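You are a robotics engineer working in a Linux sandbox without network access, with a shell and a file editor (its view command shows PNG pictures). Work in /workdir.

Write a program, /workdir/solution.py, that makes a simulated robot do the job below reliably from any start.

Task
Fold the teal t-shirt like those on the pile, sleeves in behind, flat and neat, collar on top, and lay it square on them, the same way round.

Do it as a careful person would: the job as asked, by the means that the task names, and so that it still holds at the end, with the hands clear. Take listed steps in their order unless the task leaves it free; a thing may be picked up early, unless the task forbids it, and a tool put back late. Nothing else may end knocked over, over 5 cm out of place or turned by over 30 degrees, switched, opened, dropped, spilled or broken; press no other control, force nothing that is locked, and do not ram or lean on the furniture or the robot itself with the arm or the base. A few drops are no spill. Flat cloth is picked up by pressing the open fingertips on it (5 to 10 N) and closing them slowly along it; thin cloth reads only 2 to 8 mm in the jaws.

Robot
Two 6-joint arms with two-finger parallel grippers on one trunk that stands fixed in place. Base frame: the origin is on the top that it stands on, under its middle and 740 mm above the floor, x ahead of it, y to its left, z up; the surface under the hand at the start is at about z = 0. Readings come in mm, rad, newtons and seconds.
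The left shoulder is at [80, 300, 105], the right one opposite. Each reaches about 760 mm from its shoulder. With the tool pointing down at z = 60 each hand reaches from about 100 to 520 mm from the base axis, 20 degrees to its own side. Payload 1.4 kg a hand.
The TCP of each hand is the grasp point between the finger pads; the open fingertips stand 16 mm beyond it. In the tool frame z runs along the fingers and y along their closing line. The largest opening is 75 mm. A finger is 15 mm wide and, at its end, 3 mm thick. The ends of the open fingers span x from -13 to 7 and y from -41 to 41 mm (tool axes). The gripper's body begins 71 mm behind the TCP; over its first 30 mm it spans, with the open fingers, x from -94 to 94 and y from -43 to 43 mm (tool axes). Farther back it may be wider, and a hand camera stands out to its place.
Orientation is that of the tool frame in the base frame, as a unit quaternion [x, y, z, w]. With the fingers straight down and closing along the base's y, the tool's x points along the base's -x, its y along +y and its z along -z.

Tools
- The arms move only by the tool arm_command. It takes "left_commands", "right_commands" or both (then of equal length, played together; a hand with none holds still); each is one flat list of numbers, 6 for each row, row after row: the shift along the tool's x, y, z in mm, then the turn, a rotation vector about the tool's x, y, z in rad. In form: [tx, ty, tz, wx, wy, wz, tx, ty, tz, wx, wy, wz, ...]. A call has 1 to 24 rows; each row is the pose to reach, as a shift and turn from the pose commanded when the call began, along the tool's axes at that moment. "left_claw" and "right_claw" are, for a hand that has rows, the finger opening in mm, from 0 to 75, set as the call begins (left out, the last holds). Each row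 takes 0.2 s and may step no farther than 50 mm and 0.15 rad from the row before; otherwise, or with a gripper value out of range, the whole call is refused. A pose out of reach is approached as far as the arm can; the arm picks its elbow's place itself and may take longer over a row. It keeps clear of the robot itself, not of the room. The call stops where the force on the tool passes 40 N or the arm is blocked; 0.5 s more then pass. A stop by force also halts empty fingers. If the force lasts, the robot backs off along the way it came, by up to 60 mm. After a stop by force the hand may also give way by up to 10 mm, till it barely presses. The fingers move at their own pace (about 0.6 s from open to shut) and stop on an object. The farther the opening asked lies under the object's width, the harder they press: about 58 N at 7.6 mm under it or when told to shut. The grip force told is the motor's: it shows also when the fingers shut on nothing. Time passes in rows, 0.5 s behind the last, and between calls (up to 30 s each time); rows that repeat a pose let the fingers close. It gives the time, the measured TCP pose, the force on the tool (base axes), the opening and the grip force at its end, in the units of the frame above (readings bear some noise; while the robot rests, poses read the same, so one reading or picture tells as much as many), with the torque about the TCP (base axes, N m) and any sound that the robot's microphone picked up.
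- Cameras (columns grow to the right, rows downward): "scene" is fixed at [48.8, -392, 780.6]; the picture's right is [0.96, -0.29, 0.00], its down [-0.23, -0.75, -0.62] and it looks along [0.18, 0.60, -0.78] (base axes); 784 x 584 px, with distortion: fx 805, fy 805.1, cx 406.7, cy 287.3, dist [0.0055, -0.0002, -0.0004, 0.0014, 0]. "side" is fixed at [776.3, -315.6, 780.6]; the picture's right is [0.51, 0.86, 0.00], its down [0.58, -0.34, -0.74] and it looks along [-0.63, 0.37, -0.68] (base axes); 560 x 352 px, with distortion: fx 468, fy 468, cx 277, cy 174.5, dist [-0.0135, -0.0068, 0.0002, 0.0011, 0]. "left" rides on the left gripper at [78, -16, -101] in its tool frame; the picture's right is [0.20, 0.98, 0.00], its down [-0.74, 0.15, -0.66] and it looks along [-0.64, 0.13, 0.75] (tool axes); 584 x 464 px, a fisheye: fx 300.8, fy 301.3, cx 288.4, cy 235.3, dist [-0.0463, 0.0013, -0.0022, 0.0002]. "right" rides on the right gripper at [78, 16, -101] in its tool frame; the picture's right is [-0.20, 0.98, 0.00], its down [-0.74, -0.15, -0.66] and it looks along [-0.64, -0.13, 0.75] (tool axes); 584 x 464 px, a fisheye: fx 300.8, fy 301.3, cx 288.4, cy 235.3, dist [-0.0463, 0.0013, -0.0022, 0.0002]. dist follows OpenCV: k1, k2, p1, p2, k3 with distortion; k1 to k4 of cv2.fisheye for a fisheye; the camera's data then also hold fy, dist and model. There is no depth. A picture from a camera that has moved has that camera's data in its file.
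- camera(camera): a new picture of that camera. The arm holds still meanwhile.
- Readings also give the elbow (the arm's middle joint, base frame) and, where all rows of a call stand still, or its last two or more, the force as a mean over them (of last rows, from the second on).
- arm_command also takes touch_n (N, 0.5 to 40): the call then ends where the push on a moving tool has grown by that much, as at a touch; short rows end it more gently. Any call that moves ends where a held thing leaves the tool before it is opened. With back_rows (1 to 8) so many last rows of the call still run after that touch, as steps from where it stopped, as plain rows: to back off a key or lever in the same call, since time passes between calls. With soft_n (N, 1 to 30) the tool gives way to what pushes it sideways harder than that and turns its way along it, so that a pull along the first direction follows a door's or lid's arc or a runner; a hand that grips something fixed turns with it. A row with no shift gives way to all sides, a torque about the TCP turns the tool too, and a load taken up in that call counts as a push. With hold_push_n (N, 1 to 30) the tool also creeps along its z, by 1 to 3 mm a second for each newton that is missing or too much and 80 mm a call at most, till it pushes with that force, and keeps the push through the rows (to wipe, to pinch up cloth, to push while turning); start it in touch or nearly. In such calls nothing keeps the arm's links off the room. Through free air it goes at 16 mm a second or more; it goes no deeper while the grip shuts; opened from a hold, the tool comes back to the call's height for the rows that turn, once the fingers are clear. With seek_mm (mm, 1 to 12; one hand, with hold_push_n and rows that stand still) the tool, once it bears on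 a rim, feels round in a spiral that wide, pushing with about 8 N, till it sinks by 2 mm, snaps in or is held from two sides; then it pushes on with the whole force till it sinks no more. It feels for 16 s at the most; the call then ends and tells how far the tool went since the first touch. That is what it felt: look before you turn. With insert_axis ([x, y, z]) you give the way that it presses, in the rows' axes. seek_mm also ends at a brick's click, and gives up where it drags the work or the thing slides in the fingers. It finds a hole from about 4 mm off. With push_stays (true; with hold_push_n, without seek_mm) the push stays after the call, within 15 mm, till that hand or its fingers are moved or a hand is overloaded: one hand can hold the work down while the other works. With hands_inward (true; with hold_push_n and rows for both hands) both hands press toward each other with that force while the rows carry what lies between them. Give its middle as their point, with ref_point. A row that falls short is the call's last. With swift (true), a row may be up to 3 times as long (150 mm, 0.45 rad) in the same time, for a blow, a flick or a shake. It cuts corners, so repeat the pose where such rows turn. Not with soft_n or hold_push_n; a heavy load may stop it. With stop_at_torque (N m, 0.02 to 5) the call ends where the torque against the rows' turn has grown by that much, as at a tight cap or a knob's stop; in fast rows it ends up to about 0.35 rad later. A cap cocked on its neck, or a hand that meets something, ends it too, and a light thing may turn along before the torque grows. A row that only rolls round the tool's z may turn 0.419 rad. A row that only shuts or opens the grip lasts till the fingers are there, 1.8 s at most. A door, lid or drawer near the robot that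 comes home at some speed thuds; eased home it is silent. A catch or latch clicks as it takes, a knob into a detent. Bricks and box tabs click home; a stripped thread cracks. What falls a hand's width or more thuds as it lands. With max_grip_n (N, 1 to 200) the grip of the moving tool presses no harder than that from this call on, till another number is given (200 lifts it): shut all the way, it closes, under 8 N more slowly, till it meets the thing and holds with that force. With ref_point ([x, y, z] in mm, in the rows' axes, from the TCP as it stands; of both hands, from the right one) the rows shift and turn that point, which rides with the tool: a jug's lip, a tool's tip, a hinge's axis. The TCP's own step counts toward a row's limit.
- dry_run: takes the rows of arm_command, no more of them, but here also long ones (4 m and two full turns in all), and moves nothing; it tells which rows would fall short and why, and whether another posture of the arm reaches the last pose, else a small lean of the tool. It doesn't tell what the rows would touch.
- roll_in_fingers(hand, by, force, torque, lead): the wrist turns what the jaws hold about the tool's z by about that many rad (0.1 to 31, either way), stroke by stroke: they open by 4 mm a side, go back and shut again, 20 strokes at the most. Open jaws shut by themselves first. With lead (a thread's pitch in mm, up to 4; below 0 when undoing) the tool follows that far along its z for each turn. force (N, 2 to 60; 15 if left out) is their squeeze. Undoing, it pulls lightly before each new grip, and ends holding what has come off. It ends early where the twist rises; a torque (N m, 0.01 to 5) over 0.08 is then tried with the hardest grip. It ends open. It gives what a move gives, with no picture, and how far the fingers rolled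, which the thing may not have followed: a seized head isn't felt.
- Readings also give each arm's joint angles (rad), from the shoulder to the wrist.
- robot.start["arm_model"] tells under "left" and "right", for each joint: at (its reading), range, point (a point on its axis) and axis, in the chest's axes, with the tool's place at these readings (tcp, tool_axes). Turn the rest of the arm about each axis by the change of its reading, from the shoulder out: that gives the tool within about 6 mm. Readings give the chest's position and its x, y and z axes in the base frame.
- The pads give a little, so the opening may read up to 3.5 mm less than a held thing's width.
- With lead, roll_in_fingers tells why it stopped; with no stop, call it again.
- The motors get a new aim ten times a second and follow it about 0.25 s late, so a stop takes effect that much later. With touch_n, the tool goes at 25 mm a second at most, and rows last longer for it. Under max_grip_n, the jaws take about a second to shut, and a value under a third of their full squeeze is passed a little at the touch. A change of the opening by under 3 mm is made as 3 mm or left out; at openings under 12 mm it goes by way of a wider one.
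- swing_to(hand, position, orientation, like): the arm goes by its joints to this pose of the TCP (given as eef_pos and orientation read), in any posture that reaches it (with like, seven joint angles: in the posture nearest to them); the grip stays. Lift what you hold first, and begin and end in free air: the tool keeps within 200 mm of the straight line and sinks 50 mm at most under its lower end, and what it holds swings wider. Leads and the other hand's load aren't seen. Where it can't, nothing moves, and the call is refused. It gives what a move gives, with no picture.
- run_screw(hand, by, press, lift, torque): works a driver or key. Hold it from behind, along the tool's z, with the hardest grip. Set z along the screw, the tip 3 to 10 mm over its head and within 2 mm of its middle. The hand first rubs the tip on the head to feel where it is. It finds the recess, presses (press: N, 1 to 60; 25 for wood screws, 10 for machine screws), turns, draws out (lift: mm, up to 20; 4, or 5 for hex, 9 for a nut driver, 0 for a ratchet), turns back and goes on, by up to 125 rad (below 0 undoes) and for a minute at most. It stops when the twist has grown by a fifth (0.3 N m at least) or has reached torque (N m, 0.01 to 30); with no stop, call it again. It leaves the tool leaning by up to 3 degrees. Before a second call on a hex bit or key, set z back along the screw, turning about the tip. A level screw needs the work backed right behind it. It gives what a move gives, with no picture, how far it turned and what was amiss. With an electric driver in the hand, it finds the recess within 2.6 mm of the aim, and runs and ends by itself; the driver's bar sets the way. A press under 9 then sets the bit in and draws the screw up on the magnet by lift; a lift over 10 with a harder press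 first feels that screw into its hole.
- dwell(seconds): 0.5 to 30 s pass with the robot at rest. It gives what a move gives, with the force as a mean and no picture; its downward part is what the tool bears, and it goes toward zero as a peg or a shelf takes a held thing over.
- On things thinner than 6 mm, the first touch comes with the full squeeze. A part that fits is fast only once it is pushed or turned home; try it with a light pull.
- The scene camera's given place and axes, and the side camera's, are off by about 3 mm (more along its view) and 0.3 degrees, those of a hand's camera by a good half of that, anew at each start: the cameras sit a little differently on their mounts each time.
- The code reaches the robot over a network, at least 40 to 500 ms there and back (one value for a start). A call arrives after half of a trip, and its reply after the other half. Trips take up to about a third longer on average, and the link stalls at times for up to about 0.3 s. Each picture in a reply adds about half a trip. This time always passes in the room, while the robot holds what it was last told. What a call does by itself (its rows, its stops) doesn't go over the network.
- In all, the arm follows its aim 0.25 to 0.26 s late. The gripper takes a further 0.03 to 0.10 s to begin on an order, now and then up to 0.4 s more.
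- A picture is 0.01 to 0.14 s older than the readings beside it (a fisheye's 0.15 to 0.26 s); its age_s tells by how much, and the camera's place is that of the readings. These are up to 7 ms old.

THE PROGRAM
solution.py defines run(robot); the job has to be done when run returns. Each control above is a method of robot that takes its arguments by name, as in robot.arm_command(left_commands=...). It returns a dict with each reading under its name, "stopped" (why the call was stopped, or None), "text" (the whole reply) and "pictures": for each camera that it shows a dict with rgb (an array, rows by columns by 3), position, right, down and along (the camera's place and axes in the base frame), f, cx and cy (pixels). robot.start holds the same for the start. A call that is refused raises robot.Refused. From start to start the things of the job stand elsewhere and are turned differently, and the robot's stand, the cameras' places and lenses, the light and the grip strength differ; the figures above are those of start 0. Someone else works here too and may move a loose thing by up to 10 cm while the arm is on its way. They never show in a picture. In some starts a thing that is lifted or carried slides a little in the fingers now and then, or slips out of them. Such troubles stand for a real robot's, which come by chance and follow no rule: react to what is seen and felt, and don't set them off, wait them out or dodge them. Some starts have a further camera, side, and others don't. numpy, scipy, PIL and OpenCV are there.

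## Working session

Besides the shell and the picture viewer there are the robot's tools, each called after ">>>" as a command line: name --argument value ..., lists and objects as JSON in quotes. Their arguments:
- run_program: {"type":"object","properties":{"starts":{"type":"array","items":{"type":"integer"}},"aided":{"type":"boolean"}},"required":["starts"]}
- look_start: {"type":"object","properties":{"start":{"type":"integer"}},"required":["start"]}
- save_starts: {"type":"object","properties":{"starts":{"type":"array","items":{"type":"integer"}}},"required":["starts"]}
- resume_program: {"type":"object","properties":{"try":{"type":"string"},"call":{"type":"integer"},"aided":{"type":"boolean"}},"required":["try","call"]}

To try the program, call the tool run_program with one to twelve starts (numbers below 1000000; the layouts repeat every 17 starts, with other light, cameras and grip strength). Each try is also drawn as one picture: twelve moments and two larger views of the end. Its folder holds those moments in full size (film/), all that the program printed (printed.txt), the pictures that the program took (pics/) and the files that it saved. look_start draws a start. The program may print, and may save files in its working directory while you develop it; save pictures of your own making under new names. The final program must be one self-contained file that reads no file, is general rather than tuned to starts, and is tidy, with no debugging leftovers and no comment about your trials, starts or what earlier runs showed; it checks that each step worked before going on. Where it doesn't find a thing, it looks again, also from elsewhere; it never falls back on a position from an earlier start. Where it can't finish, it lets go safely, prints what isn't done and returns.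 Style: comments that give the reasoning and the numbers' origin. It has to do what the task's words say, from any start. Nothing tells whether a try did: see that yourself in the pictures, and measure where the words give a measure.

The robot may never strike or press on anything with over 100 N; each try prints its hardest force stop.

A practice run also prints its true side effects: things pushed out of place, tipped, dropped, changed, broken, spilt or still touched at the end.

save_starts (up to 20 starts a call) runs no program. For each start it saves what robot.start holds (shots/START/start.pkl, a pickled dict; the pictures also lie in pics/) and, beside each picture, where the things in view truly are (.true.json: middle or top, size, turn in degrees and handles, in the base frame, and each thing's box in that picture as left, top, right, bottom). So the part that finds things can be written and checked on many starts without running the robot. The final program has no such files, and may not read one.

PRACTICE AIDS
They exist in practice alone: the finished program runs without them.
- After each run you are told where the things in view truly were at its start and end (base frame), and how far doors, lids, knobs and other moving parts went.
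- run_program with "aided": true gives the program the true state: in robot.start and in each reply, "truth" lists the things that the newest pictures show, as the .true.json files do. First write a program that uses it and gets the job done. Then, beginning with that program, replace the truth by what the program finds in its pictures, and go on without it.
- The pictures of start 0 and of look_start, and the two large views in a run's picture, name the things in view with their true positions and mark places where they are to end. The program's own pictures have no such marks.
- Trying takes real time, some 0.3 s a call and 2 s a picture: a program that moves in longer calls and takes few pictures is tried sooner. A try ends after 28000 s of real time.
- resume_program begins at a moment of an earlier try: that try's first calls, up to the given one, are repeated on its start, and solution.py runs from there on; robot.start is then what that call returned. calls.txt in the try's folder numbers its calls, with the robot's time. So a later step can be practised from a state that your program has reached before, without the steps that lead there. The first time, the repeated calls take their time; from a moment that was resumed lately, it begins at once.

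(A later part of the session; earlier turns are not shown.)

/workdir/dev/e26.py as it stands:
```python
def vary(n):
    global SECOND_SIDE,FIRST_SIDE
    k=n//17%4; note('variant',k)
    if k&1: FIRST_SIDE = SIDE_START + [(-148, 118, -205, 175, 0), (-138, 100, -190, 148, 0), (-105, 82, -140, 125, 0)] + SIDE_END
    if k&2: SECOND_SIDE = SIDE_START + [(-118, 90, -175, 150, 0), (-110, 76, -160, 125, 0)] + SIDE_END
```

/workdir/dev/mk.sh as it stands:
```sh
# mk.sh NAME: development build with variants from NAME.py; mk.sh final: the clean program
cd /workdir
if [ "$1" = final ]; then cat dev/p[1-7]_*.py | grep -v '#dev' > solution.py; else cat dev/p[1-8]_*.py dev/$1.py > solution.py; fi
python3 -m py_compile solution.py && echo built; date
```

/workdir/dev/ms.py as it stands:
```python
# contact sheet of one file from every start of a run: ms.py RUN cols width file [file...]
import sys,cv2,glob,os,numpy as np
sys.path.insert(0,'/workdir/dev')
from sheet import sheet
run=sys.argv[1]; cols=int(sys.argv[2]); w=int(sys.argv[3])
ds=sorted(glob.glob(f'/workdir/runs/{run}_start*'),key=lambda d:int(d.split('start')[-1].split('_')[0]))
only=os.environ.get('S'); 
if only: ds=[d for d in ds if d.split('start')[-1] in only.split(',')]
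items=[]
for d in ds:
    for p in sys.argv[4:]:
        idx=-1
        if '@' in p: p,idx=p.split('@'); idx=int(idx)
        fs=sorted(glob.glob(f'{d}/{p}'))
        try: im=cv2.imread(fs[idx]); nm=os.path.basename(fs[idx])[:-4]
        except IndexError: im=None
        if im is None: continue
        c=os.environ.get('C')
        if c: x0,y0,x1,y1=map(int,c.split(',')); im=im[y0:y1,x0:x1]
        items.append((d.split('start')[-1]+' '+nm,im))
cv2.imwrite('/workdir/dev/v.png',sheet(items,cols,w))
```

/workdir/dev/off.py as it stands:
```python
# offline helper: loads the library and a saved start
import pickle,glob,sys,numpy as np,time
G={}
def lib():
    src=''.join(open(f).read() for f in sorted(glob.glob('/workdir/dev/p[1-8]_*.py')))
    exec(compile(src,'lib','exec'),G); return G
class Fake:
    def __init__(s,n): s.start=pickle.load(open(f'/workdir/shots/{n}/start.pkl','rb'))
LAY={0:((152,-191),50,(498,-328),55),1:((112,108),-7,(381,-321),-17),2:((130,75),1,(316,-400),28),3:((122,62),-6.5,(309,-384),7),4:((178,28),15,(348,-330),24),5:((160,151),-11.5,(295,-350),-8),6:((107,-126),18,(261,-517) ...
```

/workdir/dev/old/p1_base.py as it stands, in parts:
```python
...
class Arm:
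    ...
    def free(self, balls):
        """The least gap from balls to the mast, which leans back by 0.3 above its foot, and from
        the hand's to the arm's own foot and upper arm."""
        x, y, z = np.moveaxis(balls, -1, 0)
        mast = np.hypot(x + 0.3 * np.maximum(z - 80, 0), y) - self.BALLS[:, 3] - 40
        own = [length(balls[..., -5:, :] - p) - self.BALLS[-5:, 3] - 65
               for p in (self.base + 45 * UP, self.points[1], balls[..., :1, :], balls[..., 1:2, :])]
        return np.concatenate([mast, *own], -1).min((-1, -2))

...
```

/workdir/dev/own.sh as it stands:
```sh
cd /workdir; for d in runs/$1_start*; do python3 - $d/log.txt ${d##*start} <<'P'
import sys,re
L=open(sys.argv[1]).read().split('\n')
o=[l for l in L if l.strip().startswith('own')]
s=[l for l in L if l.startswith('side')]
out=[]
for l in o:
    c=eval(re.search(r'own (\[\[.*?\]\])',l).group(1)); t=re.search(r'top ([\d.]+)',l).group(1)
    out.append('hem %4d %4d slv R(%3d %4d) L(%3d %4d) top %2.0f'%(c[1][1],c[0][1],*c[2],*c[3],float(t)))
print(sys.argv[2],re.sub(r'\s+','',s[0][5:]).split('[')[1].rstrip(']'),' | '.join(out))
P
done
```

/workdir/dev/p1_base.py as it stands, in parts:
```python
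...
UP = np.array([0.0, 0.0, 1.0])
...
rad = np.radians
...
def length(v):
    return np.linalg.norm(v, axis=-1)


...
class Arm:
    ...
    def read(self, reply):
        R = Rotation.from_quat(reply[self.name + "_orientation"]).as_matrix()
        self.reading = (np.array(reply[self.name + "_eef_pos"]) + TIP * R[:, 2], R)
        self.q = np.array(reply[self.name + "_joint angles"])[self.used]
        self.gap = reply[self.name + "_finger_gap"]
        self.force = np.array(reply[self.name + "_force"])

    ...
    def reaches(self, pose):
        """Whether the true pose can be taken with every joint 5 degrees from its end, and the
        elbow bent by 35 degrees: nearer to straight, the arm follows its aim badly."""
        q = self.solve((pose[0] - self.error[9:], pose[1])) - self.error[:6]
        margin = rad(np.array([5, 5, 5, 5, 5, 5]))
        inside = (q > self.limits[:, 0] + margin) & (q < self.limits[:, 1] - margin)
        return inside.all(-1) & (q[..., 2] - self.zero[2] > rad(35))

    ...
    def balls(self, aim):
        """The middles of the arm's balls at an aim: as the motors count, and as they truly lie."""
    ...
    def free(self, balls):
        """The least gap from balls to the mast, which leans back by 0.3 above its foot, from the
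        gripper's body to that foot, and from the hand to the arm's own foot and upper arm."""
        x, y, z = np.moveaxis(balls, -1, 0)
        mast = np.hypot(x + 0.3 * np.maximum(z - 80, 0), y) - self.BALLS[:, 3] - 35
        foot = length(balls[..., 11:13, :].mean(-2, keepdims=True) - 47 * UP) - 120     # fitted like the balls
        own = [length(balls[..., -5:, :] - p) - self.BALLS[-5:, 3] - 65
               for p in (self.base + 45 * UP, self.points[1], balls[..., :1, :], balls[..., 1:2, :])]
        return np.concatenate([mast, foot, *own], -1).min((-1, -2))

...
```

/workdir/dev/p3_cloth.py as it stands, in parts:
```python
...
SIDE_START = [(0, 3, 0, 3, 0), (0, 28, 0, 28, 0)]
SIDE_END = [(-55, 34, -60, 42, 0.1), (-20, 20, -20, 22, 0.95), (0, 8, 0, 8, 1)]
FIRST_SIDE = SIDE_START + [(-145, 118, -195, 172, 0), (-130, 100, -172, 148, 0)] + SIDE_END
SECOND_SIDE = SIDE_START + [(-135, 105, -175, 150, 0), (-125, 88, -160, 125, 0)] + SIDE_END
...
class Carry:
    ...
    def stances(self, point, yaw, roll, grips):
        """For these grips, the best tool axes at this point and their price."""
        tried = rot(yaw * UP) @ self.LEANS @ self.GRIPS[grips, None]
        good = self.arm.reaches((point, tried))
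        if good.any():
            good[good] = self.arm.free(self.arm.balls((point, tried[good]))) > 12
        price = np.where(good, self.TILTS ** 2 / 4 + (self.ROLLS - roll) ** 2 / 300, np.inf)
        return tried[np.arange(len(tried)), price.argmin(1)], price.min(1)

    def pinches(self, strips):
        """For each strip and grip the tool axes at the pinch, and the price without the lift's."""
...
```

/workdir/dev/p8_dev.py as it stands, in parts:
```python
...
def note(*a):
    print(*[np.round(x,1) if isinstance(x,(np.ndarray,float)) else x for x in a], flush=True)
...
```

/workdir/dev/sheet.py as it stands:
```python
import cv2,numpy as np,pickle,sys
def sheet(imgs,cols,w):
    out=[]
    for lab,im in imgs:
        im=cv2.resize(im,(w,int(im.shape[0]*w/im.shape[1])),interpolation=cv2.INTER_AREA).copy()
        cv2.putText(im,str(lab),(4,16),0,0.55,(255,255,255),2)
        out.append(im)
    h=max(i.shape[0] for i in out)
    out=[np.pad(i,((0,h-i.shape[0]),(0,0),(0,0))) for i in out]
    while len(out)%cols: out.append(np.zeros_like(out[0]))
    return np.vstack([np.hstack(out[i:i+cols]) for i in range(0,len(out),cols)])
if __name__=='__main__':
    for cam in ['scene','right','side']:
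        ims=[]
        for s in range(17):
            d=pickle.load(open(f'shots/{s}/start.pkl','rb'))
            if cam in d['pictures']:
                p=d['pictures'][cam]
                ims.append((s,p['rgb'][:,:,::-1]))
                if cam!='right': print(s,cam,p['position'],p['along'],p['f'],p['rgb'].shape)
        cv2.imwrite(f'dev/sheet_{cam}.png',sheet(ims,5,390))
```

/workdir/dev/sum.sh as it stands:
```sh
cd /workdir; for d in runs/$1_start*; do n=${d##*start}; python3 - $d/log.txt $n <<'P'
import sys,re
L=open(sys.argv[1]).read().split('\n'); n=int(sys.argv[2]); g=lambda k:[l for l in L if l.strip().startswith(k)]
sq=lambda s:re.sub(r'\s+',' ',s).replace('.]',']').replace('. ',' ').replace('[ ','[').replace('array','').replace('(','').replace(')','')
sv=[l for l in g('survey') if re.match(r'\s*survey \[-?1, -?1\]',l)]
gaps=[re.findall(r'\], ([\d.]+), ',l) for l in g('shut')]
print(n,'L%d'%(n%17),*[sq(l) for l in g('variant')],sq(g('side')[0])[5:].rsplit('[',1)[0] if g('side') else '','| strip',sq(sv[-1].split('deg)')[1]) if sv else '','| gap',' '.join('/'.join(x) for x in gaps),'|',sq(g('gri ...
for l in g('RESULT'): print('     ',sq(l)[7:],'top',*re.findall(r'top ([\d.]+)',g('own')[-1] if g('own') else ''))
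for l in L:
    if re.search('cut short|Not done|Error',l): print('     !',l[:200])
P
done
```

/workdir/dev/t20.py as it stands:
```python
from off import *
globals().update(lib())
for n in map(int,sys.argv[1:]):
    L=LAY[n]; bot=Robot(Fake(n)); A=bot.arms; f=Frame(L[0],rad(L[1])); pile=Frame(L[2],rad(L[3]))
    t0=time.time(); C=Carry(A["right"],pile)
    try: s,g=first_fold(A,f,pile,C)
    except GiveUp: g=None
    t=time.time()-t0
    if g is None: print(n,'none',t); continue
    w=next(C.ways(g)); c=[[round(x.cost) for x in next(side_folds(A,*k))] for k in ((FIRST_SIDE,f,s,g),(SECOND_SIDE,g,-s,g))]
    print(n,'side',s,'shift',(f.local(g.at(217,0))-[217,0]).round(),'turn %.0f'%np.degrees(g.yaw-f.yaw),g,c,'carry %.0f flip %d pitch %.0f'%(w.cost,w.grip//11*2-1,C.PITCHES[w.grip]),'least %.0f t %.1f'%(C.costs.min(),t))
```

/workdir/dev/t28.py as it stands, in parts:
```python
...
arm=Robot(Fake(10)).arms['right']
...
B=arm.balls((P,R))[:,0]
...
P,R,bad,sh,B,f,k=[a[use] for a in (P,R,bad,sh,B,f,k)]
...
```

```bash
cd /workdir/dev; cat >> t28.py <<'E'
print('====')
for zc in (30,45,60,75):
  for rr in (100,110,120,130):
    g=np.minimum(f,(length(B[:,-5:-1]-arm.base-zc*UP)-arm.BALLS[-5:-1,3]-rr).min(1))
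    print(zc,rr,'bad',np.sort(g[bad])[-4:].round(),'good lost (<12)',(g[~bad]<12).sum(),'of',(~bad).sum())
for zc in (30,47,60,75):
  for rr in (120,130,140,150):
    g=np.minimum(f,length(B[:,11:13].mean(1)-arm.base-zc*UP)-rr)
    print('body',zc,rr,'bad',np.sort(g[bad])[-4:].round(),'good lost (<12)',(g[~bad]<12).sum(),'of',(~bad).sum())
print((f[~bad]<12).sum())
E
python3 t28.py | sed -n '/====/,$p'
```

```text
====
30 100 bad [23. 29. 30. 37.] good lost (<12) 102 of 376
30 110 bad [20. 22. 30. 37.] good lost (<12) 104 of 376
30 120 bad [12. 20. 20. 37.] good lost (<12) 113 of 376
30 130 bad [ 7. 10. 17. 35.] good lost (<12) 141 of 376
45 100 bad [20. 26. 30. 37.] good lost (<12) 102 of 376
45 110 bad [16. 20. 24. 37.] good lost (<12) 108 of 376
45 120 bad [ 8. 14. 14. 37.] good lost (<12) 130 of 376
45 130 bad [ 4.  4.  7. 27.] good lost (<12) 168 of 376
60 100 bad [20. 20. 29. 37.] good lost (<12) 103 of 376
60 110 bad [10. 11. 19. 37.] good lost (<12) 123 of 376
60 120 bad [ 1.  6.  9. 27.] good lost (<12) 151 of 376
60 130 bad [-6. -4. -1. 17.] good lost (<12) 208 of 376
75 100 bad [12. 13. 24. 35.] good lost (<12) 110 of 376
75 110 bad [ 3.  4. 14. 25.] good lost (<12) 140 of 376
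75 120 bad [-6. -6.  4. 15.] good lost (<12) 186 of 376
75 130 bad [-12.  -6.  -6.   5.] good lost (<12) 244 of 376
body 30 120 bad [26. 29. 30. 37.] good lost (<12) 101 of 376
body 30 130 bad [24. 26. 30. 37.] good lost (<12) 101 of 376
body 30 140 bad [20. 25. 30. 37.] good lost (<12) 101 of 376
body 30 150 bad [16. 18. 27. 37.] good lost (<12) 105 of 376
body 47 120 bad [24. 26. 30. 37.] good lost (<12) 101 of 376
body 47 130 bad [21. 24. 30. 37.] good lost (<12) 101 of 376
body 47 140 bad [14. 16. 24. 34.] good lost (<12) 104 of 376
body 47 150 bad [13. 14. 14. 24.] good lost (<12) 117 of 376
body 60 120 bad [24. 26. 30. 37.] good lost (<12) 101 of 376
body 60 130 bad [16. 17. 24. 35.] good lost (<12) 104 of 376
body 60 140 bad [13. 14. 14. 25.] good lost (<12) 110 of 376
body 60 150 bad [10. 10. 12. 15.] good lost (<12) 133 of 376
body 75 120 bad [18. 23. 24. 34.] good lost (<12) 101 of 376
body 75 130 bad [13. 14. 14. 24.] good lost (<12) 109 of 376
body 75 140 bad [ 9. 10. 10. 14.] good lost (<12) 127 of 376
body 75 150 bad [0. 1. 2. 4.] good lost (<12) 160 of 376
101
```

```bash
cd /workdir/dev; python3 - <<'E'
def sub(f,a,b):
    s=open(f).read(); assert s.count(a)==1,(f,a,s.count(a)); open(f,'w').write(s.replace(a,b))
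sub('p1_base.py','''        """The least gap from balls to the mast, which leans back by 0.3 above its foot, from the
        gripper's body to that foot, and from the hand to the arm's own foot and upper arm."""''',
'''        """The least gap from balls to the mast, which leans back by 0.3 above its foot, and from
        the hand to that foot, the arm's own foot and its upper arm. Radii are fitted like the balls."""''')
sub('p1_base.py','''        foot = length(balls[..., 11:13, :].mean(-2, keepdims=True) - 47 * UP) - 120     # fitted like the balls
''','''        body = balls[..., 11:13, :].mean(-2, keepdims=True)
        feet = [length(body - p) - radius for p, radius in ((47 * UP, 120), (self.base + 72 * UP, 140))]
''')
sub('p1_base.py','np.concatenate([mast, foot, *own], -1)','np.concatenate([mast, *feet, *own], -1)')
sub('p1_base.py','''        margin = rad(np.array([5, 5, 5, 5, 5, 5]))
        inside = (q > self.limits[:, 0] + margin) & (q < self.limits[:, 1] - margin)''','''        inside = (q > self.limits[:, 0] + rad(5)) & (q < self.limits[:, 1] - rad(5))''')
sub('p3_cloth.py','''        good = self.arm.reaches((point, tried))
        if good.any():
            good[good] = self.arm.free(self.arm.balls((point, tried[good]))) > 12
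        price = np.where(good, self.TILTS ** 2 / 4 + (self.ROLLS - roll) ** 2 / 300, np.inf)
''','''        good = self.arm.reaches((point, tried))
        gap = np.zeros(good.shape)
        if good.any():
            gap[good] = self.arm.free(self.arm.balls((point, tried[good])))
        price = self.TILTS ** 2 / 4 + (self.ROLLS - roll) ** 2 / 300 + np.maximum(30 - gap, 0) / 3
        price[gap < 10] = np.inf
''')
sub('p3_cloth.py','FIRST_SIDE = SIDE_START + [(-145, 118, -195, 172, 0), (-130, 100, -172, 148, 0)] + SIDE_END',
 'FIRST_SIDE = SIDE_START + [(-148, 118, -205, 175, 0), (-138, 100, -190, 148, 0), (-105, 82, -140, 125, 0)] + SIDE_END')
E
python3 t20.py $(seq 0 16); cat ps.py; ls ../runs/037_start816/film ../runs/037_start816/pics | tr '\n' ' '
```

```text
0 side -1 shift [ 0. -0.] turn 0 (152, -191, 50.0 deg) [[7, 32], [6, 8]] carry 20 flip -1 pitch 6 least 5 t 0.7
1 side -1 shift [  0. -60.] turn 10 (103, 11, 3.0 deg) [[3, 23], [5, 12]] carry 12 flip 1 pitch 0 least 3 t 2.2
2 side -1 shift [  0. -90.] turn 20 (146, -89, 21.0 deg) [[7, 38], [2, 14]] carry 10 flip -1 pitch 0 least 5 t 2.8
3 side -1 shift [ -0. -60.] turn 0 (115, 2, -6.5 deg) [[3, 21], [10, 22]] carry 29 flip 1 pitch 6 least 5 t 4.8
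4 side -1 shift [  0. -60.] turn 5 (199, -48, 20.0 deg) [[6, 42], [2, 20]] carry 10 flip -1 pitch 0 least 3 t 0.8
5 side -1 shift [   0. -150.] turn 5 (127, -15, -6.5 deg) [[5, 42], [10, 25]] carry 14 flip 1 pitch 0 least 7 t 6.0
6 side -1 shift [-0.  0.] turn 0 (107, -126, 18.0 deg) [[3, 80], [2, 14]] carry 10 flip -1 pitch -6 least 3 t 2.3
7 side -1 shift [0. 0.] turn 0 (226, -108, 57.0 deg) [[1, 12], [1, 8]] carry 19 flip -1 pitch 6 least 1 t 0.7
8 side -1 shift [   0. -120.] turn 15 (179, -94, 17.0 deg) [[10, 55], [2, 24]] carry 8 flip -1 pitch 0 least 2 t 5.0
9 side -1 shift [  0. -60.] turn 0 (175, -43, 18.0 deg) [[6, 37], [2, 18]] carry 11 flip 1 pitch 6 least 4 t 1.4
10 side -1 shift [0. 0.] turn 0 (108, -17, 11.5 deg) [[5, 33], [3, 12]] carry 13 flip 1 pitch 6 least 6 t 0.8
11 side -1 shift [ -0. -30.] turn 5 (175, -47, 22.0 deg) [[4, 37], [2, 14]] carry 13 flip -1 pitch 0 least 6 t 0.8
12 side -1 shift [ 0. -0.] turn 0 (151, -200, 56.0 deg) [[7, 7], [24, 7]] carry 14 flip -1 pitch 6 least 2 t 0.8
13 side -1 shift [  0. -60.] turn 0 (200, -91, 40.0 deg) [[3, 20], [1, 11]] carry 34 flip -1 pitch 6 least 4 t 0.7
14 side -1 shift [  -0. -150.] turn 5 (117, 5, -15.0 deg) [[3, 32], [3, 28]] carry 17 flip 1 pitch 6 least 4 t 5.5
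15 side -1 shift [  60. -150.] turn 25 (156, -123, 6.0 deg) [[15, 57], [11, 39]] carry 20 flip -1 pitch -6 least 14 t 11.1
16 side -1 shift [  -0. -150.] turn 10 (120, -162, -2.0 deg) [[47, 19], [35, 17]] carry 10 flip -1 pitch -6 least 2 t 8.9
import sys,cv2,glob,os
sys.path.insert(0,'/workdir/dev')
from sheet import sheet
run=sys.argv[1]; cols=int(sys.argv[2]); w=int(sys.argv[3]); pats=sys.argv[4:]
d=glob.glob(f'/workdir/runs/{run}*')[0]
fs=[]
for p in pats: fs+=sorted(glob.glob(f'{d}/{p}' if '.' in p else f'{d}/pics/*{p}*.png'))
cv2.imwrite('/workdir/dev/v.png',sheet([(os.path.basename(f)[:-4],cv2.imread(f)) for f in fs],cols,w))
../runs/037_start816/film: 00_0s.png 01_12s.png 02_19s.png 03_32s.png 04_45s.png 05_53s.png 06_58s.png 07_71s.png 08_79s.png 09_92s.png 10_99s.png 11_107s.png  ../runs/037_start816/pics: 000_left.json 000_left.png 000_right.json 000_right.png 000_scene.json 000_scene.png 000_side.json 000_side.png 002_left.json 002_left.png 003_right.json 003_right.png 005_left.json 005_left.png 006_right.json 006_right.png 009_left.json 009_left.png 010_right.json 010_right.png 012_right.json 012_right.png 015_right.json 015_right.png 019_left.json 019_left.png 020_right.json 020_right.png 021_scene.json 021_scene.png 032_left.json 032_left.png 034_right.json 034_right.png 038_left.json 038_left.png 039_right.json 039_right.png 040_scene.json 040_scene.png 051_left.json 051_left.png 054_right.json 054_right.png 056_right.json 056_right.png 059_right.json 059_right.png 062_right.json 062_right.png 063_scene.json 063_scene.png 071_right.json 071_right.png 072_scene.json 072_scene.png 078_right.json 078_right.png 080_right.json 080_right.png 
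```

View /workdir/runs/037_start816/film.png

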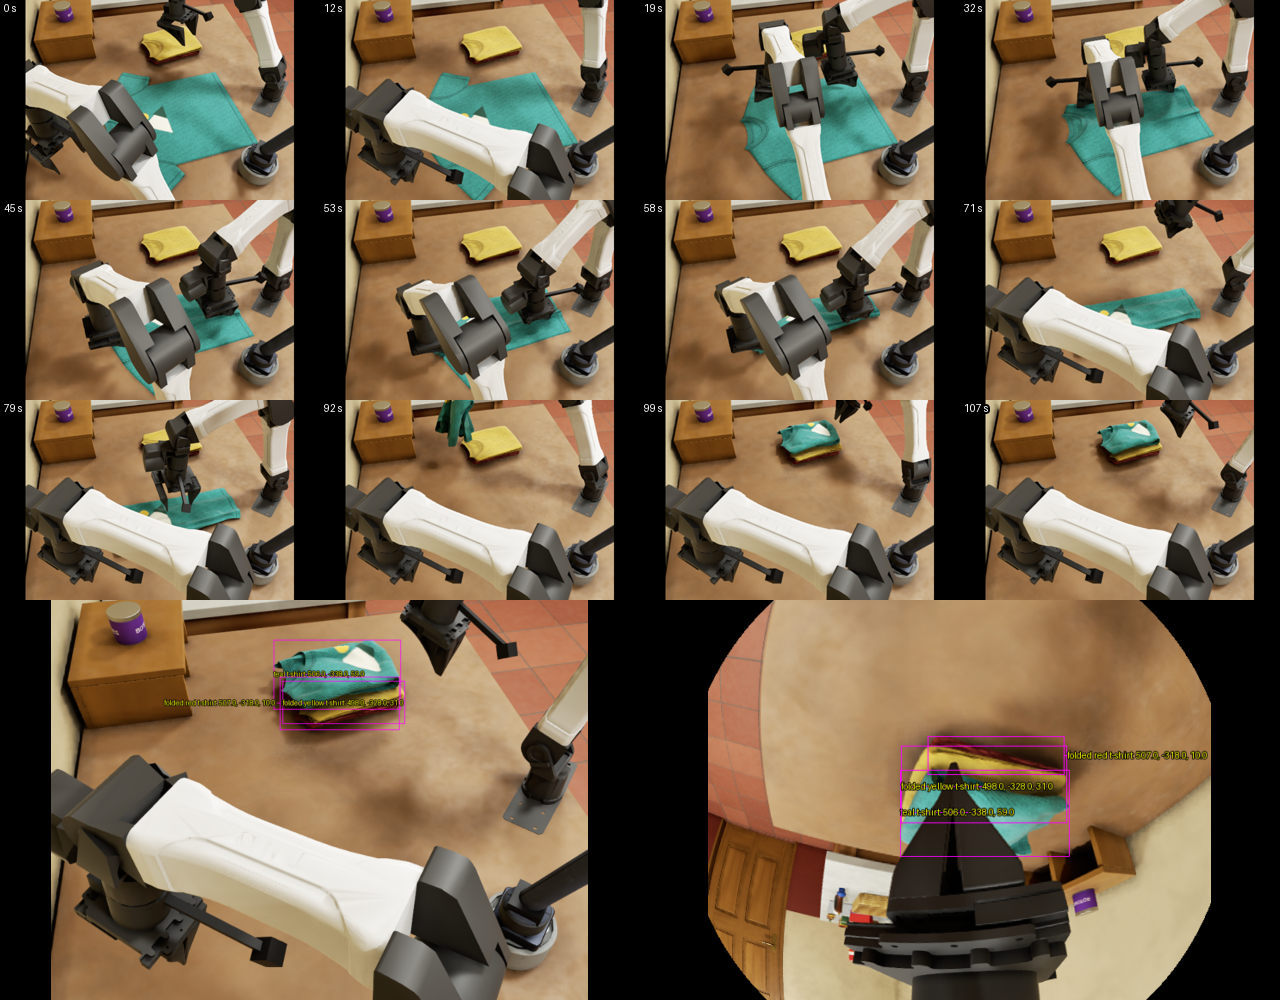

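```bash
cd /workdir/dev; cat > e27.py <<'E'
def vary(n):
    global SECOND_SIDE,FIRST_SIDE
    k=n//17%2; note('variant',k)
    if k==0: SECOND_SIDE = SIDE_START + [(-135,105,-175,152,0), (-95,95,-135,138,0), (-42,42,-55,58,0), (-15,18,-15,20,0), (0,8,0,8,0)]
    else: SECOND_SIDE = SIDE_START + [(-112,100,-160,155,0), (-72,80,-115,125,0), (-32,36,-45,52,0), (-8,16,-8,18,0), (6,8,6,8,0)]
E
sh mk.sh e27; python3 - <<'E'
for k in (52,53): print([k*17+l for l in (0,12,13,15,14,10)])
E
```

```text
built
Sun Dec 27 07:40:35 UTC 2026
[884, 896, 897, 899, 898, 894]
[901, 913, 914, 916, 915, 911]
```

>>> run_program --starts '[884,896,897,899,898,894,901,913,914,916,915,911]' --aided true

```text
start 884: the program ran to its end; ended at 123 s after 66 calls; force stops 0; side effects: none; picture: runs/040_start884/film.png
truly, at the start (base frame, mm): teal t-shirt middle [302.0, -14.0, 2.0], its own corners (two of the hem, then the upper outer ends) [[25.0, -83.0, 2.0], [279.0, -299.0, 2.0], [568.0, -90.0, 3.0], [183.0, 236.0, 3.0]], the middle of its top edge [433.0, 140.0, 2.0], 100% lying open; folded yellow t-shirt middle [498.0, -328.0, 31.0], turned -35.0 degrees; folded red t-shirt middle [507.0, -318.0, 10.0], turned -37.0 degrees; starch tin middle [177.0, 559.0, 159.0], turned -45.0 degrees
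truly, at the end (base frame, mm): teal t-shirt middle [500.0, -335.0, 58.0], its own corners (two of the hem, then the upper outer ends) [[540.0, -263.0, 51.0], [545.0, -275.0, 49.0], [499.0, -255.0, 54.0], [572.0, -301.0, 69.0]], the middle of its top edge [582.0, -264.0, 51.0], 24% lying open; folded yellow t-shirt middle [498.0, -328.0, 31.0], turned -35.0 degrees; starch tin middle [177.0, 559.0, 159.0], turned -45.0 degrees; folded red t-shirt middle [507.0, -318.0, 10.0], turned -37.0 degrees; soap tin middle [85.0, 651.0, 139.0], turned -45.0 degrees

start 896: the program ran to its end; ended at 102 s after 68 calls; force stops 0; side effects: none; picture: runs/040_start896/film.png
truly, at the start (base frame, mm): teal t-shirt middle [280.0, -7.0, 2.0], its own corners (two of the hem, then the upper outer ends) [[13.0, -108.0, 2.0], [290.0, -292.0, 2.0], [553.0, -51.0, 3.0], [133.0, 228.0, 3.0]], the middle of its top edge [392.0, 162.0, 2.0], 100% lying open; folded yellow t-shirt middle [421.0, -280.0, 31.0], turned -24.0 degrees; folded red t-shirt middle [431.0, -273.0, 10.0], turned -27.0 degrees; starch tin middle [177.0, 559.0, 159.0], turned -45.0 degrees
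truly, at the end (base frame, mm): teal t-shirt middle [427.0, -284.0, 56.0], its own corners (two of the hem, then the upper outer ends) [[446.0, -232.0, 51.0], [461.0, -238.0, 50.0], [417.0, -193.0, 43.0], [490.0, -236.0, 56.0]], the middle of its top edge [471.0, -172.0, 38.0], 28% lying open; folded yellow t-shirt middle [421.0, -280.0, 31.0], turned -24.0 degrees; folded red t-shirt middle [431.0, -273.0, 10.0], turned -27.0 degrees; starch tin middle [177.0, 559.0, 159.0], turned -45.0 degrees; soap tin middle [85.0, 651.0, 139.0], turned -45.0 degrees

start 897: the program ran to its end; ended at 97 s after 65 calls; force stops 0; side effects: none; picture: runs/040_start897/film.png
truly, at the start (base frame, mm): teal t-shirt middle [337.0, 104.0, 2.0], its own corners (two of the hem, then the upper outer ends) [[53.0, 81.0, 2.0], [269.0, -172.0, 2.0], [588.0, -14.0, 3.0], [261.0, 370.0, 3.0]], the middle of its top edge [491.0, 236.0, 2.0], 100% lying open; folded yellow t-shirt middle [475.0, -335.0, 31.0], turned -13.0 degrees; folded red t-shirt middle [487.0, -330.0, 10.0], turned -16.0 degrees; starch tin middle [177.0, 559.0, 159.0], turned -45.0 degrees
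truly, at the end (base frame, mm): teal t-shirt middle [474.0, -343.0, 58.0], its own corners (two of the hem, then the upper outer ends) [[482.0, -287.0, 50.0], [483.0, -283.0, 55.0], [433.0, -267.0, 58.0], [525.0, -280.0, 62.0]], the middle of its top edge [503.0, -227.0, 43.0], 29% lying open; folded yellow t-shirt middle [475.0, -335.0, 31.0], turned -13.0 degrees; folded red t-shirt middle [487.0, -330.0, 10.0], turned -16.0 degrees; starch tin middle [177.0, 559.0, 159.0], turned -45.0 degrees; soap tin middle [85.0, 651.0, 139.0], turned -45.0 degrees

start 899: the program ran to its end; ended at 130 s after 65 calls; force stops 0; side effects: none; picture: runs/040_start899/film.png
truly, at the start (base frame, mm): teal t-shirt middle [378.0, 57.0, 2.0], its own corners (two of the hem, then the upper outer ends) [[213.0, 290.0, 2.0], [105.0, -25.0, 2.0], [405.0, -219.0, 3.0], [568.0, 259.0, 3.0]], the middle of its top edge [570.0, -9.0, 2.0], 100% lying open; folded yellow t-shirt middle [271.0, -352.0, 31.0], turned -65.0 degrees; folded red t-shirt middle [283.0, -356.0, 10.0], turned -68.0 degrees; starch tin middle [620.0, 470.0, 159.0], turned -90.0 degrees; button tin middle [620.0, -510.0, 146.0], turned -90.0 degrees; soap tin middle [620.0, 600.0, 139.0], turned -90.0 degrees
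truly, at the end (base frame, mm): teal t-shirt middle [262.0, -355.0, 55.0], its own corners (two of the hem, then the upper outer ends) [[323.0, -301.0, 51.0], [335.0, -324.0, 50.0], [304.0, -284.0, 60.0], [344.0, -362.0, 61.0]], the middle of its top edge [364.0, -297.0, 43.0], 28% lying open; folded yellow t-shirt middle [271.0, -352.0, 31.0], turned -65.0 degrees; folded red t-shirt middle [283.0, -356.0, 10.0], turned -68.0 degrees; button tin middle [620.0, -510.0, 146.0], turned -90.0 degrees

start 898: the program ran to its end; ended at 143 s after 66 calls; force stops 0; side effects: none; picture: runs/040_start898/film.png
truly, at the start (base frame, mm): teal t-shirt middle [392.0, 85.0, 2.0], its own corners (two of the hem, then the upper outer ends) [[231.0, 321.0, 2.0], [117.0, 8.0, 2.0], [413.0, -191.0, 3.0], [586.0, 283.0, 3.0]], the middle of its top edge [582.0, 16.0, 2.0], 100% lying open; folded yellow t-shirt middle [318.0, -377.0, 31.0], turned -98.0 degrees; folded red t-shirt middle [326.0, -393.0, 10.0], turned -100.0 degrees; button tin middle [670.0, -460.0, 146.0], turned -90.0 degrees; starch tin middle [670.0, 520.0, 159.0], turned -90.0 degrees; soap tin middle [670.0, 650.0, 139.0], turned -90.0 degrees
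truly, at the end (base frame, mm): teal t-shirt middle [317.0, -371.0, 58.0], its own corners (two of the hem, then the upper outer ends) [[380.0, -377.0, 49.0], [385.0, -376.0, 57.0], [388.0, -326.0, 55.0], [400.0, -402.0, 54.0]], the middle of its top edge [433.0, -392.0, 40.0], 28% lying open; folded yellow t-shirt middle [318.0, -377.0, 31.0], turned -98.0 degrees; folded red t-shirt middle [326.0, -393.0, 10.0], turned -100.0 degrees; button tin middle [670.0, -460.0, 146.0], turned -90.0 degrees; starch tin middle [670.0, 520.0, 159.0], turned -90.0 degrees

start 894: the program ran to its end; ended at 129 s after 67 calls; force stops 0; side effects: none; picture: runs/040_start894/film.png
truly, at the start (base frame, mm): teal t-shirt middle [335.0, 29.0, 2.0], its own corners (two of the hem, then the upper outer ends) [[75.0, 146.0, 2.0], [141.0, -180.0, 2.0], [498.0, -195.0, 3.0], [397.0, 299.0, 3.0]], the middle of its top edge [534.0, 70.0, 2.0], 100% lying open; folded yellow t-shirt middle [287.0, -400.0, 31.0], turned -118.0 degrees; folded red t-shirt middle [291.0, -407.0, 10.0], turned -120.0 degrees; starch tin middle [620.0, 470.0, 159.0], turned -90.0 degrees; button tin middle [620.0, -510.0, 146.0], turned -90.0 degrees; soap tin middle [620.0, 600.0, 139.0], turned -90.0 degrees
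truly, at the end (base frame, mm): teal t-shirt middle [291.0, -394.0, 57.0], its own corners (two of the hem, then the upper outer ends) [[335.0, -413.0, 49.0], [342.0, -418.0, 46.0], [378.0, -369.0, 45.0], [340.0, -470.0, 50.0]], the middle of its top edge [402.0, -453.0, 30.0], 28% lying open; folded yellow t-shirt middle [287.0, -400.0, 31.0], turned -118.0 degrees; folded red t-shirt middle [291.0, -407.0, 10.0], turned -120.0 degrees; starch tin middle [620.0, 470.0, 159.0], turned -90.0 degrees; button tin middle [620.0, -510.0, 146.0], turned -90.0 degrees; soap tin middle [620.0, 600.0, 139.0], turned -90.0 degrees

start 901: the program ran to its end; ended at 110 s after 66 calls; force stops 0; side effects: none; picture: runs/040_start901/film.png
truly, at the start (base frame, mm): teal t-shirt middle [302.0, -14.0, 2.0], its own corners (two of the hem, then the upper outer ends) [[25.0, -83.0, 2.0], [279.0, -299.0, 2.0], [568.0, -90.0, 3.0], [183.0, 236.0, 3.0]], the middle of its top edge [433.0, 140.0, 2.0], 100% lying open; folded yellow t-shirt middle [498.0, -328.0, 31.0], turned -35.0 degrees; folded red t-shirt middle [507.0, -318.0, 10.0], turned -37.0 degrees; starch tin middle [177.0, 559.0, 159.0], turned -45.0 degrees
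truly, at the end (base frame, mm): teal t-shirt middle [498.0, -333.0, 60.0], its own corners (two of the hem, then the upper outer ends) [[534.0, -281.0, 50.0], [540.0, -277.0, 58.0], [498.0, -250.0, 53.0], [566.0, -288.0, 66.0]], the middle of its top edge [573.0, -246.0, 43.0], 27% lying open; folded yellow t-shirt middle [498.0, -328.0, 31.0], turned -35.0 degrees; starch tin middle [177.0, 559.0, 159.0], turned -45.0 degrees; folded red t-shirt middle [507.0, -318.0, 10.0], turned -37.0 degrees

start 913: the program ran to its end; ended at 110 s after 65 calls; force stops 0; side effects: none; picture: runs/040_start913/film.png
truly, at the start (base frame, mm): teal t-shirt middle [280.0, -7.0, 2.0], its own corners (two of the hem, then the upper outer ends) [[13.0, -108.0, 2.0], [290.0, -292.0, 2.0], [553.0, -51.0, 3.0], [133.0, 228.0, 3.0]], the middle of its top edge [392.0, 162.0, 2.0], 100% lying open; folded yellow t-shirt middle [421.0, -280.0, 31.0], turned -24.0 degrees; folded red t-shirt middle [431.0, -273.0, 10.0], turned -27.0 degrees
truly, at the end (base frame, mm): teal t-shirt middle [429.0, -286.0, 60.0], its own corners (two of the hem, then the upper outer ends) [[429.0, -239.0, 47.0], [447.0, -234.0, 48.0], [414.0, -230.0, 46.0], [493.0, -217.0, 52.0]], the middle of its top edge [503.0, -187.0, 63.0], 26% lying open; folded yellow t-shirt middle [421.0, -280.0, 31.0], turned -24.0 degrees; folded red t-shirt middle [431.0, -273.0, 10.0], turned -27.0 degrees

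start 914: the program ran to its end; ended at 106 s after 65 calls; force stops 0; side effects: none; picture: runs/040_start914/film.png
truly, at the start (base frame, mm): teal t-shirt middle [337.0, 104.0, 2.0], its own corners (two of the hem, then the upper outer ends) [[53.0, 81.0, 2.0], [269.0, -172.0, 2.0], [588.0, -14.0, 3.0], [261.0, 370.0, 3.0]], the middle of its top edge [491.0, 236.0, 2.0], 100% lying open; folded yellow t-shirt middle [475.0, -335.0, 31.0], turned -13.0 degrees; folded red t-shirt middle [487.0, -330.0, 10.0], turned -16.0 degrees; starch tin middle [177.0, 559.0, 159.0], turned -45.0 degrees
truly, at the end (base frame, mm): teal t-shirt middle [473.0, -337.0, 60.0], its own corners (two of the hem, then the upper outer ends) [[475.0, -287.0, 52.0], [479.0, -277.0, 58.0], [446.0, -264.0, 54.0], [531.0, -277.0, 62.0]], the middle of its top edge [506.0, -227.0, 43.0], 27% lying open; folded yellow t-shirt middle [475.0, -335.0, 31.0], turned -13.0 degrees; folded red t-shirt middle [487.0, -330.0, 10.0], turned -16.0 degrees; starch tin middle [177.0, 559.0, 159.0], turned -45.0 degrees; soap tin middle [85.0, 651.0, 139.0], turned -45.0 degrees

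start 916: the program ran to its end; ended at 94 s after 48 calls; force stops 0; side effects: none; picture: runs/040_start916/film.png
truly, at the start (base frame, mm): teal t-shirt middle [378.0, 57.0, 2.0], its own corners (two of the hem, then the upper outer ends) [[213.0, 290.0, 2.0], [105.0, -25.0, 2.0], [405.0, -219.0, 3.0], [568.0, 259.0, 3.0]], the middle of its top edge [570.0, -9.0, 2.0], 100% lying open; folded yellow t-shirt middle [271.0, -352.0, 31.0], turned -65.0 degrees; folded red t-shirt middle [283.0, -356.0, 10.0], turned -68.0 degrees; starch tin middle [620.0, 470.0, 159.0], turned -90.0 degrees; button tin middle [620.0, -510.0, 146.0], turned -90.0 degrees; soap tin middle [620.0, 600.0, 139.0], turned -90.0 degrees
truly, at the end (base frame, mm): teal t-shirt middle [334.0, -108.0, 9.0], its own corners (two of the hem, then the upper outer ends) [[125.0, -120.0, 9.0], [111.0, -103.0, 2.0], [466.0, -70.0, 1.0], [469.0, -121.0, 5.0]], the middle of its top edge [523.0, -98.0, 2.0], 46% lying open; folded yellow t-shirt middle [271.0, -352.0, 31.0], turned -65.0 degrees; folded red t-shirt middle [283.0, -356.0, 10.0], turned -68.0 degrees; starch tin middle [620.0, 470.0, 159.0], turned -90.0 degrees; button tin middle [620.0, -510.0, 146.0], turned -90.0 degrees; soap tin middle [620.0, 600.0, 139.0], turned -90.0 degrees

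start 915: the program ran to its end; ended at 146 s after 66 calls; force stops 0; side effects: none; picture: runs/040_start915/film.png
truly, at the start (base frame, mm): teal t-shirt middle [392.0, 85.0, 2.0], its own corners (two of the hem, then the upper outer ends) [[231.0, 321.0, 2.0], [117.0, 8.0, 2.0], [413.0, -191.0, 3.0], [586.0, 283.0, 3.0]], the middle of its top edge [582.0, 16.0, 2.0], 100% lying open; folded yellow t-shirt middle [318.0, -377.0, 31.0], turned -98.0 degrees; folded red t-shirt middle [326.0, -393.0, 10.0], turned -100.0 degrees; button tin middle [670.0, -460.0, 146.0], turned -90.0 degrees; starch tin middle [670.0, 520.0, 159.0], turned -90.0 degrees; soap tin middle [670.0, 650.0, 139.0], turned -90.0 degrees
truly, at the end (base frame, mm): teal t-shirt middle [323.0, -383.0, 62.0], its own corners (two of the hem, then the upper outer ends) [[375.0, -361.0, 43.0], [398.0, -393.0, 67.0], [368.0, -385.0, 66.0], [407.0, -395.0, 57.0]], the middle of its top edge [421.0, -403.0, 55.0], 26% lying open; folded yellow t-shirt middle [318.0, -377.0, 31.0], turned -98.0 degrees; folded red t-shirt middle [326.0, -393.0, 10.0], turned -100.0 degrees; button tin middle [670.0, -460.0, 146.0], turned -90.0 degrees

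start 911: the program ran to its end; ended at 127 s after 67 calls; force stops 0; side effects: none; picture: runs/040_start911/film.png
truly, at the start (base frame, mm): teal t-shirt middle [335.0, 29.0, 2.0], its own corners (two of the hem, then the upper outer ends) [[75.0, 146.0, 2.0], [141.0, -180.0, 2.0], [498.0, -195.0, 3.0], [397.0, 299.0, 3.0]], the middle of its top edge [534.0, 70.0, 2.0], 100% lying open; folded yellow t-shirt middle [287.0, -400.0, 31.0], turned -118.0 degrees; folded red t-shirt middle [291.0, -407.0, 10.0], turned -120.0 degrees; starch tin middle [620.0, 470.0, 159.0], turned -90.0 degrees; button tin middle [620.0, -510.0, 146.0], turned -90.0 degrees; soap tin middle [620.0, 600.0, 139.0], turned -90.0 degrees
truly, at the end (base frame, mm): teal t-shirt middle [294.0, -389.0, 55.0], its own corners (two of the hem, then the upper outer ends) [[354.0, -423.0, 53.0], [339.0, -440.0, 55.0], [350.0, -389.0, 55.0], [372.0, -343.0, 43.0]], the middle of its top edge [388.0, -464.0, 65.0], 29% lying open; folded yellow t-shirt middle [287.0, -400.0, 31.0], turned -118.0 degrees; folded red t-shirt middle [291.0, -407.0, 10.0], turned -120.0 degrees; starch tin middle [620.0, 470.0, 159.0], turned -90.0 degrees; button tin middle [620.0, -510.0, 146.0], turned -90.0 degrees
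```

```bash
cd /workdir/dev; sh sum.sh 040; sh own.sh 040; python3 t27.py 040 | cut -c1-110; tail -8 ../runs/040_start916/log.txt | cut -c1-200; C=130,30,430,530 python3 ms.py 040 6 260 a1.png; cp v.png v1.png; python3 ms.py 040 4 400 end.png
```

```text
884 L0 variant 0 -1 [0 -0] 0.0  | strip  84.004364 84.2 [[-66., -94], [68., 94]] | gap 4.1/3.5 3.8/3.2 8.1 |  flip -1 pitch 6 0 10 30 60 50 30 40 40
      [-108.6 -91.9] [117.5 81.5] near [[-110.0, -82.0], [-96.0, 82.0]] turn 1.5 match 84.3 out 0 120.2 top 87.0
894 L10 variant 0 -1 [0 0] 0.0  | strip  78.031746 84.3 [[-63., -85], [63., 94]] | gap 4.0/3.5 3.6/4.2 7.2 |  flip 1 pitch 0 10 30 50 30 30 20 20 10
      [-108 -84.6] [114.1 96.3] near [[-103.0, -72.0], [-103.0, 73.0]] turn 0.6 match 89.4 out 0 126.1 top 79.0
896 L12 variant 0 -1 [0 0] 0.0  | strip  84.936966 87.3 [[-72., -87], [70., 91]] | gap 2.2/3.0 4.1 4.1/4.1 6.7 |  flip -1 pitch 6 0 20 30 50 40 20 40 40
      [-117.7 -98.4] [126.5 98.6] near [[-122.0, -81.0], [-117.0, 82.0]] turn 2.1 match 75.6 out 0 100.2 top 78.0
897 L13 variant 0 -1 [-0 -90] 10.0  | strip  86.646126 90.4 [[-72., -89], [72., 90]] | gap 3.7/3.7 2.7/3.4 7.8 |  flip -1 pitch 12 10 20 40 70 60 30 40 40
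      [-117.6 -87 ] [118.3 97.7] near [[-117.0, -84.0], [-114.0, 80.0]] turn 3.0 match 91.3 out 0 95.2 top 79.0
898 L14 variant 0 -1 [-0 -120] 10.0  | strip  77.17122 87.6 [[-67., -94], [64., 92]] | gap 4.3/3.5 3.0/3.0 6.5 |  flip 1 pitch 6 0 30 50 30 30 20 30 10
      [-112.5 -90.9] [115.2 103.9] near [[-109.0, -75.0], [-97.0, 79.0]] turn 1.1 match 72.9 out 0 139.5 top 85.0
899 L15 variant 0 -1 [60 -150] 20.0  | strip  73.260376 82.6 [[-68., -94], [66., 88]] | gap 4.2/3.1 3.6/3.1 7.8 |  flip -1 pitch -12 0 10 30 50 40 20 0 -10
      [-118.2 -90.2] [112.8 104.5] near [[-107.0, -88.0], [-106.0, 75.0]] turn 2.7 match 83.9 out 0 127.8 top 76.0
     ! cut short: None ['left hand out of reach, approached as far as the arm can: row 3 (row 3: the arm would meet the other arm; short by 16.0 mm and 0.0 rad)']
901 L0 variant 1 -1 [0 0] 0.0  | strip  90.53194 81.5 [[-68., -92], [67., 100]] | gap 3.0/3.3 3.0/3.3 3.6 |  flip -1 pitch 6 0 10 30 60 50 30 40 40
      [-110.6 -91.2] [118.6 102.5] near [[-108.0, -87.0], [-109.0, 73.0]] turn 3.0 match 81.5 out 0 107.6 top 82.0
911 L10 variant 1 -1 [0 0] 0.0  | strip  87.09679 86.5 [[-71., -94], [72., 96]] | gap 4.0/3.4 2.8/3.1 5.3 |  flip 1 pitch 0 10 30 50 30 30 20 20 10
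      [-116.2 -88.1] [117.4 112.1] near [[-114.0, -70.0], [-80.0, 99.0]] turn -2.4 match 63.5 out 30 123.5 top 93.0
     ! Not done: cloth sticks out of the packet
913 L12 variant 1 -1 [0 -0] 0.0  | strip  89.50303 93.0 [[-65., -90], [63., 101]] | gap 4.4/3.5 3.0/4.4 6.9 |  flip -1 pitch 6 0 20 30 50 40 20 40 40
      [-116.9 -98.3] [118.7 82.9] near [[-116.0, -91.0], [-107.0, 58.0]] turn 3.9 match 87.5 out 0 107.9 top 89.0
914 L13 variant 1 -1 [0 -90] 5.0  | strip  87.5524 89.8 [[-69., -90], [70., 92]] | gap 4.1/3.5 3.9/3.9 4.7 |  flip -1 pitch 12 10 20 40 70 60 30 40 40
      [-117.7 -85.1] [123 103.9] near [[-116.0, -79.0], [-114.0, 78.0]] turn 6.1 match 85.8 out 0 103.8 top 84.0
915 L14 variant 1 -1 [0 -150] 5.0  | strip  85.71418 81.5 [[-78., -95], [78., 98]] | gap 3.2/3.5 3.0/3.4 3.7 |  flip 1 pitch 6 0 30 50 30 30 20 20 10
      [-102.3 -95 ] [116.5 110.8] near [[-102.0, -81.0], [-88.0, 63.0]] turn 8.8 match 75.3 out 0 142.4 top 88.0
916 L15 variant 1 -1 [-0 -180] 20.0  | strip  76.75473 82.4 [[-68., -92], [65., 89]] | gap 4.5/3.5 2.6/3.5 | 
     ! Not done: 2 of 2 sides are folded, and the shirt is not on the pile (the hands can't reach the places to pinch)
884 0.-0.]0.0 hem   27  161 slv R(372   46) L(348  247) top 23 | hem   12   -4 slv R(353   48) L(360  -40) top 26 | hem   -8    3 slv R( 61   42) L( 62  -44) top 87
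894 0.0.]0.0 hem   39  163 slv R(375   68) L(346  253) top 21 | hem   22    9 slv R(372   69) L(382  -27) top 28 | hem    7    8 slv R( 69   67) L( 81  -40) top 79
896 0.0.]0.0 hem   13  154 slv R(369   57) L(345  252) top 23 | hem    1    2 slv R(374   58) L(376  -40) top 25 | hem  -18   -2 slv R( 76   40) L( 64  -44) top 78
897 -0.-90.]10.0 hem   12  159 slv R(367   72) L(345  249) top 18 | hem    5    3 slv R(367   65) L(379  -27) top 29 | hem    4    4 slv R( 56   56) L( 61  -36) top 79
898 -0.-120.]10.0 hem   31  170 slv R(368   64) L(347  257) top 21 | hem   33    0 slv R(368   62) L(368  -30) top 23 | hem   13   11 slv R( 60   63) L( 83  -11) top 85
899 60.-150.]20.0 hem   32  171 slv R(369   60) L(349  253) top 19 | hem   14   10 slv R(379   59) L(381  -36) top 26 | hem    1   27 slv R( 63   51) L( 65  -37) top 76
901 0.0.]0.0 hem   17  160 slv R(367   63) L(345  246) top 22 | hem    3   -2 slv R(366   64) L(373  -38) top 27 | hem   -3    0 slv R( 60   47) L( 66  -31) top 82
911 0.0.]0.0 hem   12  166 slv R(366   47) L(345  252) top 21 | hem    0    8 slv R(363   39) L(372  -11) top 27 | hem  -14    7 slv R( 49   36) L( 48   87) top 93
913 0.-0.]0.0 hem   17  162 slv R(364   73) L(347  250) top 20 | hem   15   11 slv R(365   70) L(375  -39) top 27 | hem   -3   12 slv R( 39   29) L( 82  -38) top 89
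914 0.-90.]5.0 hem   15  164 slv R(357   65) L(346  253) top 21 | hem    5   -3 slv R(360   56) L(374  -32) top 26 | hem    9   10 slv R( 61   43) L( 65  -42) top 84
915 0.-150.]5.0 hem   19  159 slv R(365   25) L(346  246) top 21 | hem    8   28 slv R(363   15) L(360  -27) top 30 | hem   -1   27 slv R( 52    3) L( 92   -2) top 88
916 -0.-180.]20.0 hem   28  168 slv R(377   34) L(353  253) top 20 | hem    8  -10 slv R(383   31) L(385  -20) top 31
884 L 0 first-pinch [-16.  -5.] first moved [-5. -3.] second-pinch [6. 7.] neck [423.0, 1.0] [422.0, -4.0] [('
894 L10 first-pinch [-22. -14.] first moved [-8. -6.] second-pinch [8. 2.] neck [431.0, 19.0] [436.0, 2.0] [('
896 L12 first-pinch [-10.  -6.] first moved [  2. -12.] second-pinch [5. 5.] neck [432.0, 5.0] [436.0, -6.0] [
897 L13 first-pinch [ -4. -15.] first moved [-7. -7.] second-pinch [16.  3.] neck [433.0, 4.0] [433.0, -3.0] [
898 L14 first-pinch [-7. -6.] first moved [ -7. -10.] second-pinch [ 3. 11.] neck [427.0, 9.0] [432.0, 3.0] [(
899 L15 first-pinch [-15.  -3.] first moved [ -1. -15.] second-pinch [ 1. 12.] neck [427.0, 7.0] [436.0, 6.0] 
901 L 0 first-pinch [-15.  -6.] first moved [ -5. -12.] second-pinch [ 7. 19.] neck [424.0, -8.0] [427.0, -5.0
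911 L10 first-pinch [ -7. -10.] first moved [-8. -7.] second-pinch [16. 13.] neck [427.0, 8.0] [430.0, -1.0] [
913 L12 first-pinch [ -4. -13.] first moved [ -7. -16.] second-pinch [-0. 23.] neck [430.0, 0.0] [433.0, -6.0]
914 L13 first-pinch [ -9. -11.] first moved [ -6. -14.] second-pinch [11. 12.] neck [431.0, 3.0] [433.0, -3.0]
915 L14 first-pinch [-1. -1.] first moved [ -1. -16.] second-pinch [20. 22.] neck [429.0, 3.0] [424.0, 0.0] [(
916 L15 first-pinch [-10.  -4.] first moved [-14. -10.] second-pinch [12.  6.] neck [431.0, 4.0] [439.0, 2.0] 
   shut [('right', [0.0, 1.0, -0.0], 2.6, 6.5), ('left', [2.0, -6.0, 1.0], 3.5, 8.7)]
   down [('right', [-2.0, -1.0, -0.0], 2.6), ('left', [4.0, -6.0, 3.0], 3.4)] 76.5
  survey [-1, 1] (84, -111, 1.5 deg) 76.75473 82.4 [array([-68., -92.]), array([65., 89.])]
  survey [-1] (108, -207, 9.2 deg) 14.271432 51.0 [array([-52.])]
   own [[41, -10], [27, 8], [383, 31], [385, -20]] z [9, 2, 1, 5] neck [439   2] top 31.0 pile [ 181. -245.] None [250.  -3.]
  pile (266, -359, 25.9 deg) 83.20218 98.3 [17.9 28.5]
carry (84, -113, 1.5 deg) 92.4
Not done: 2 of 2 sides are folded, and the shirt is not on the pile (the hands can't reach the places to pinch)
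```

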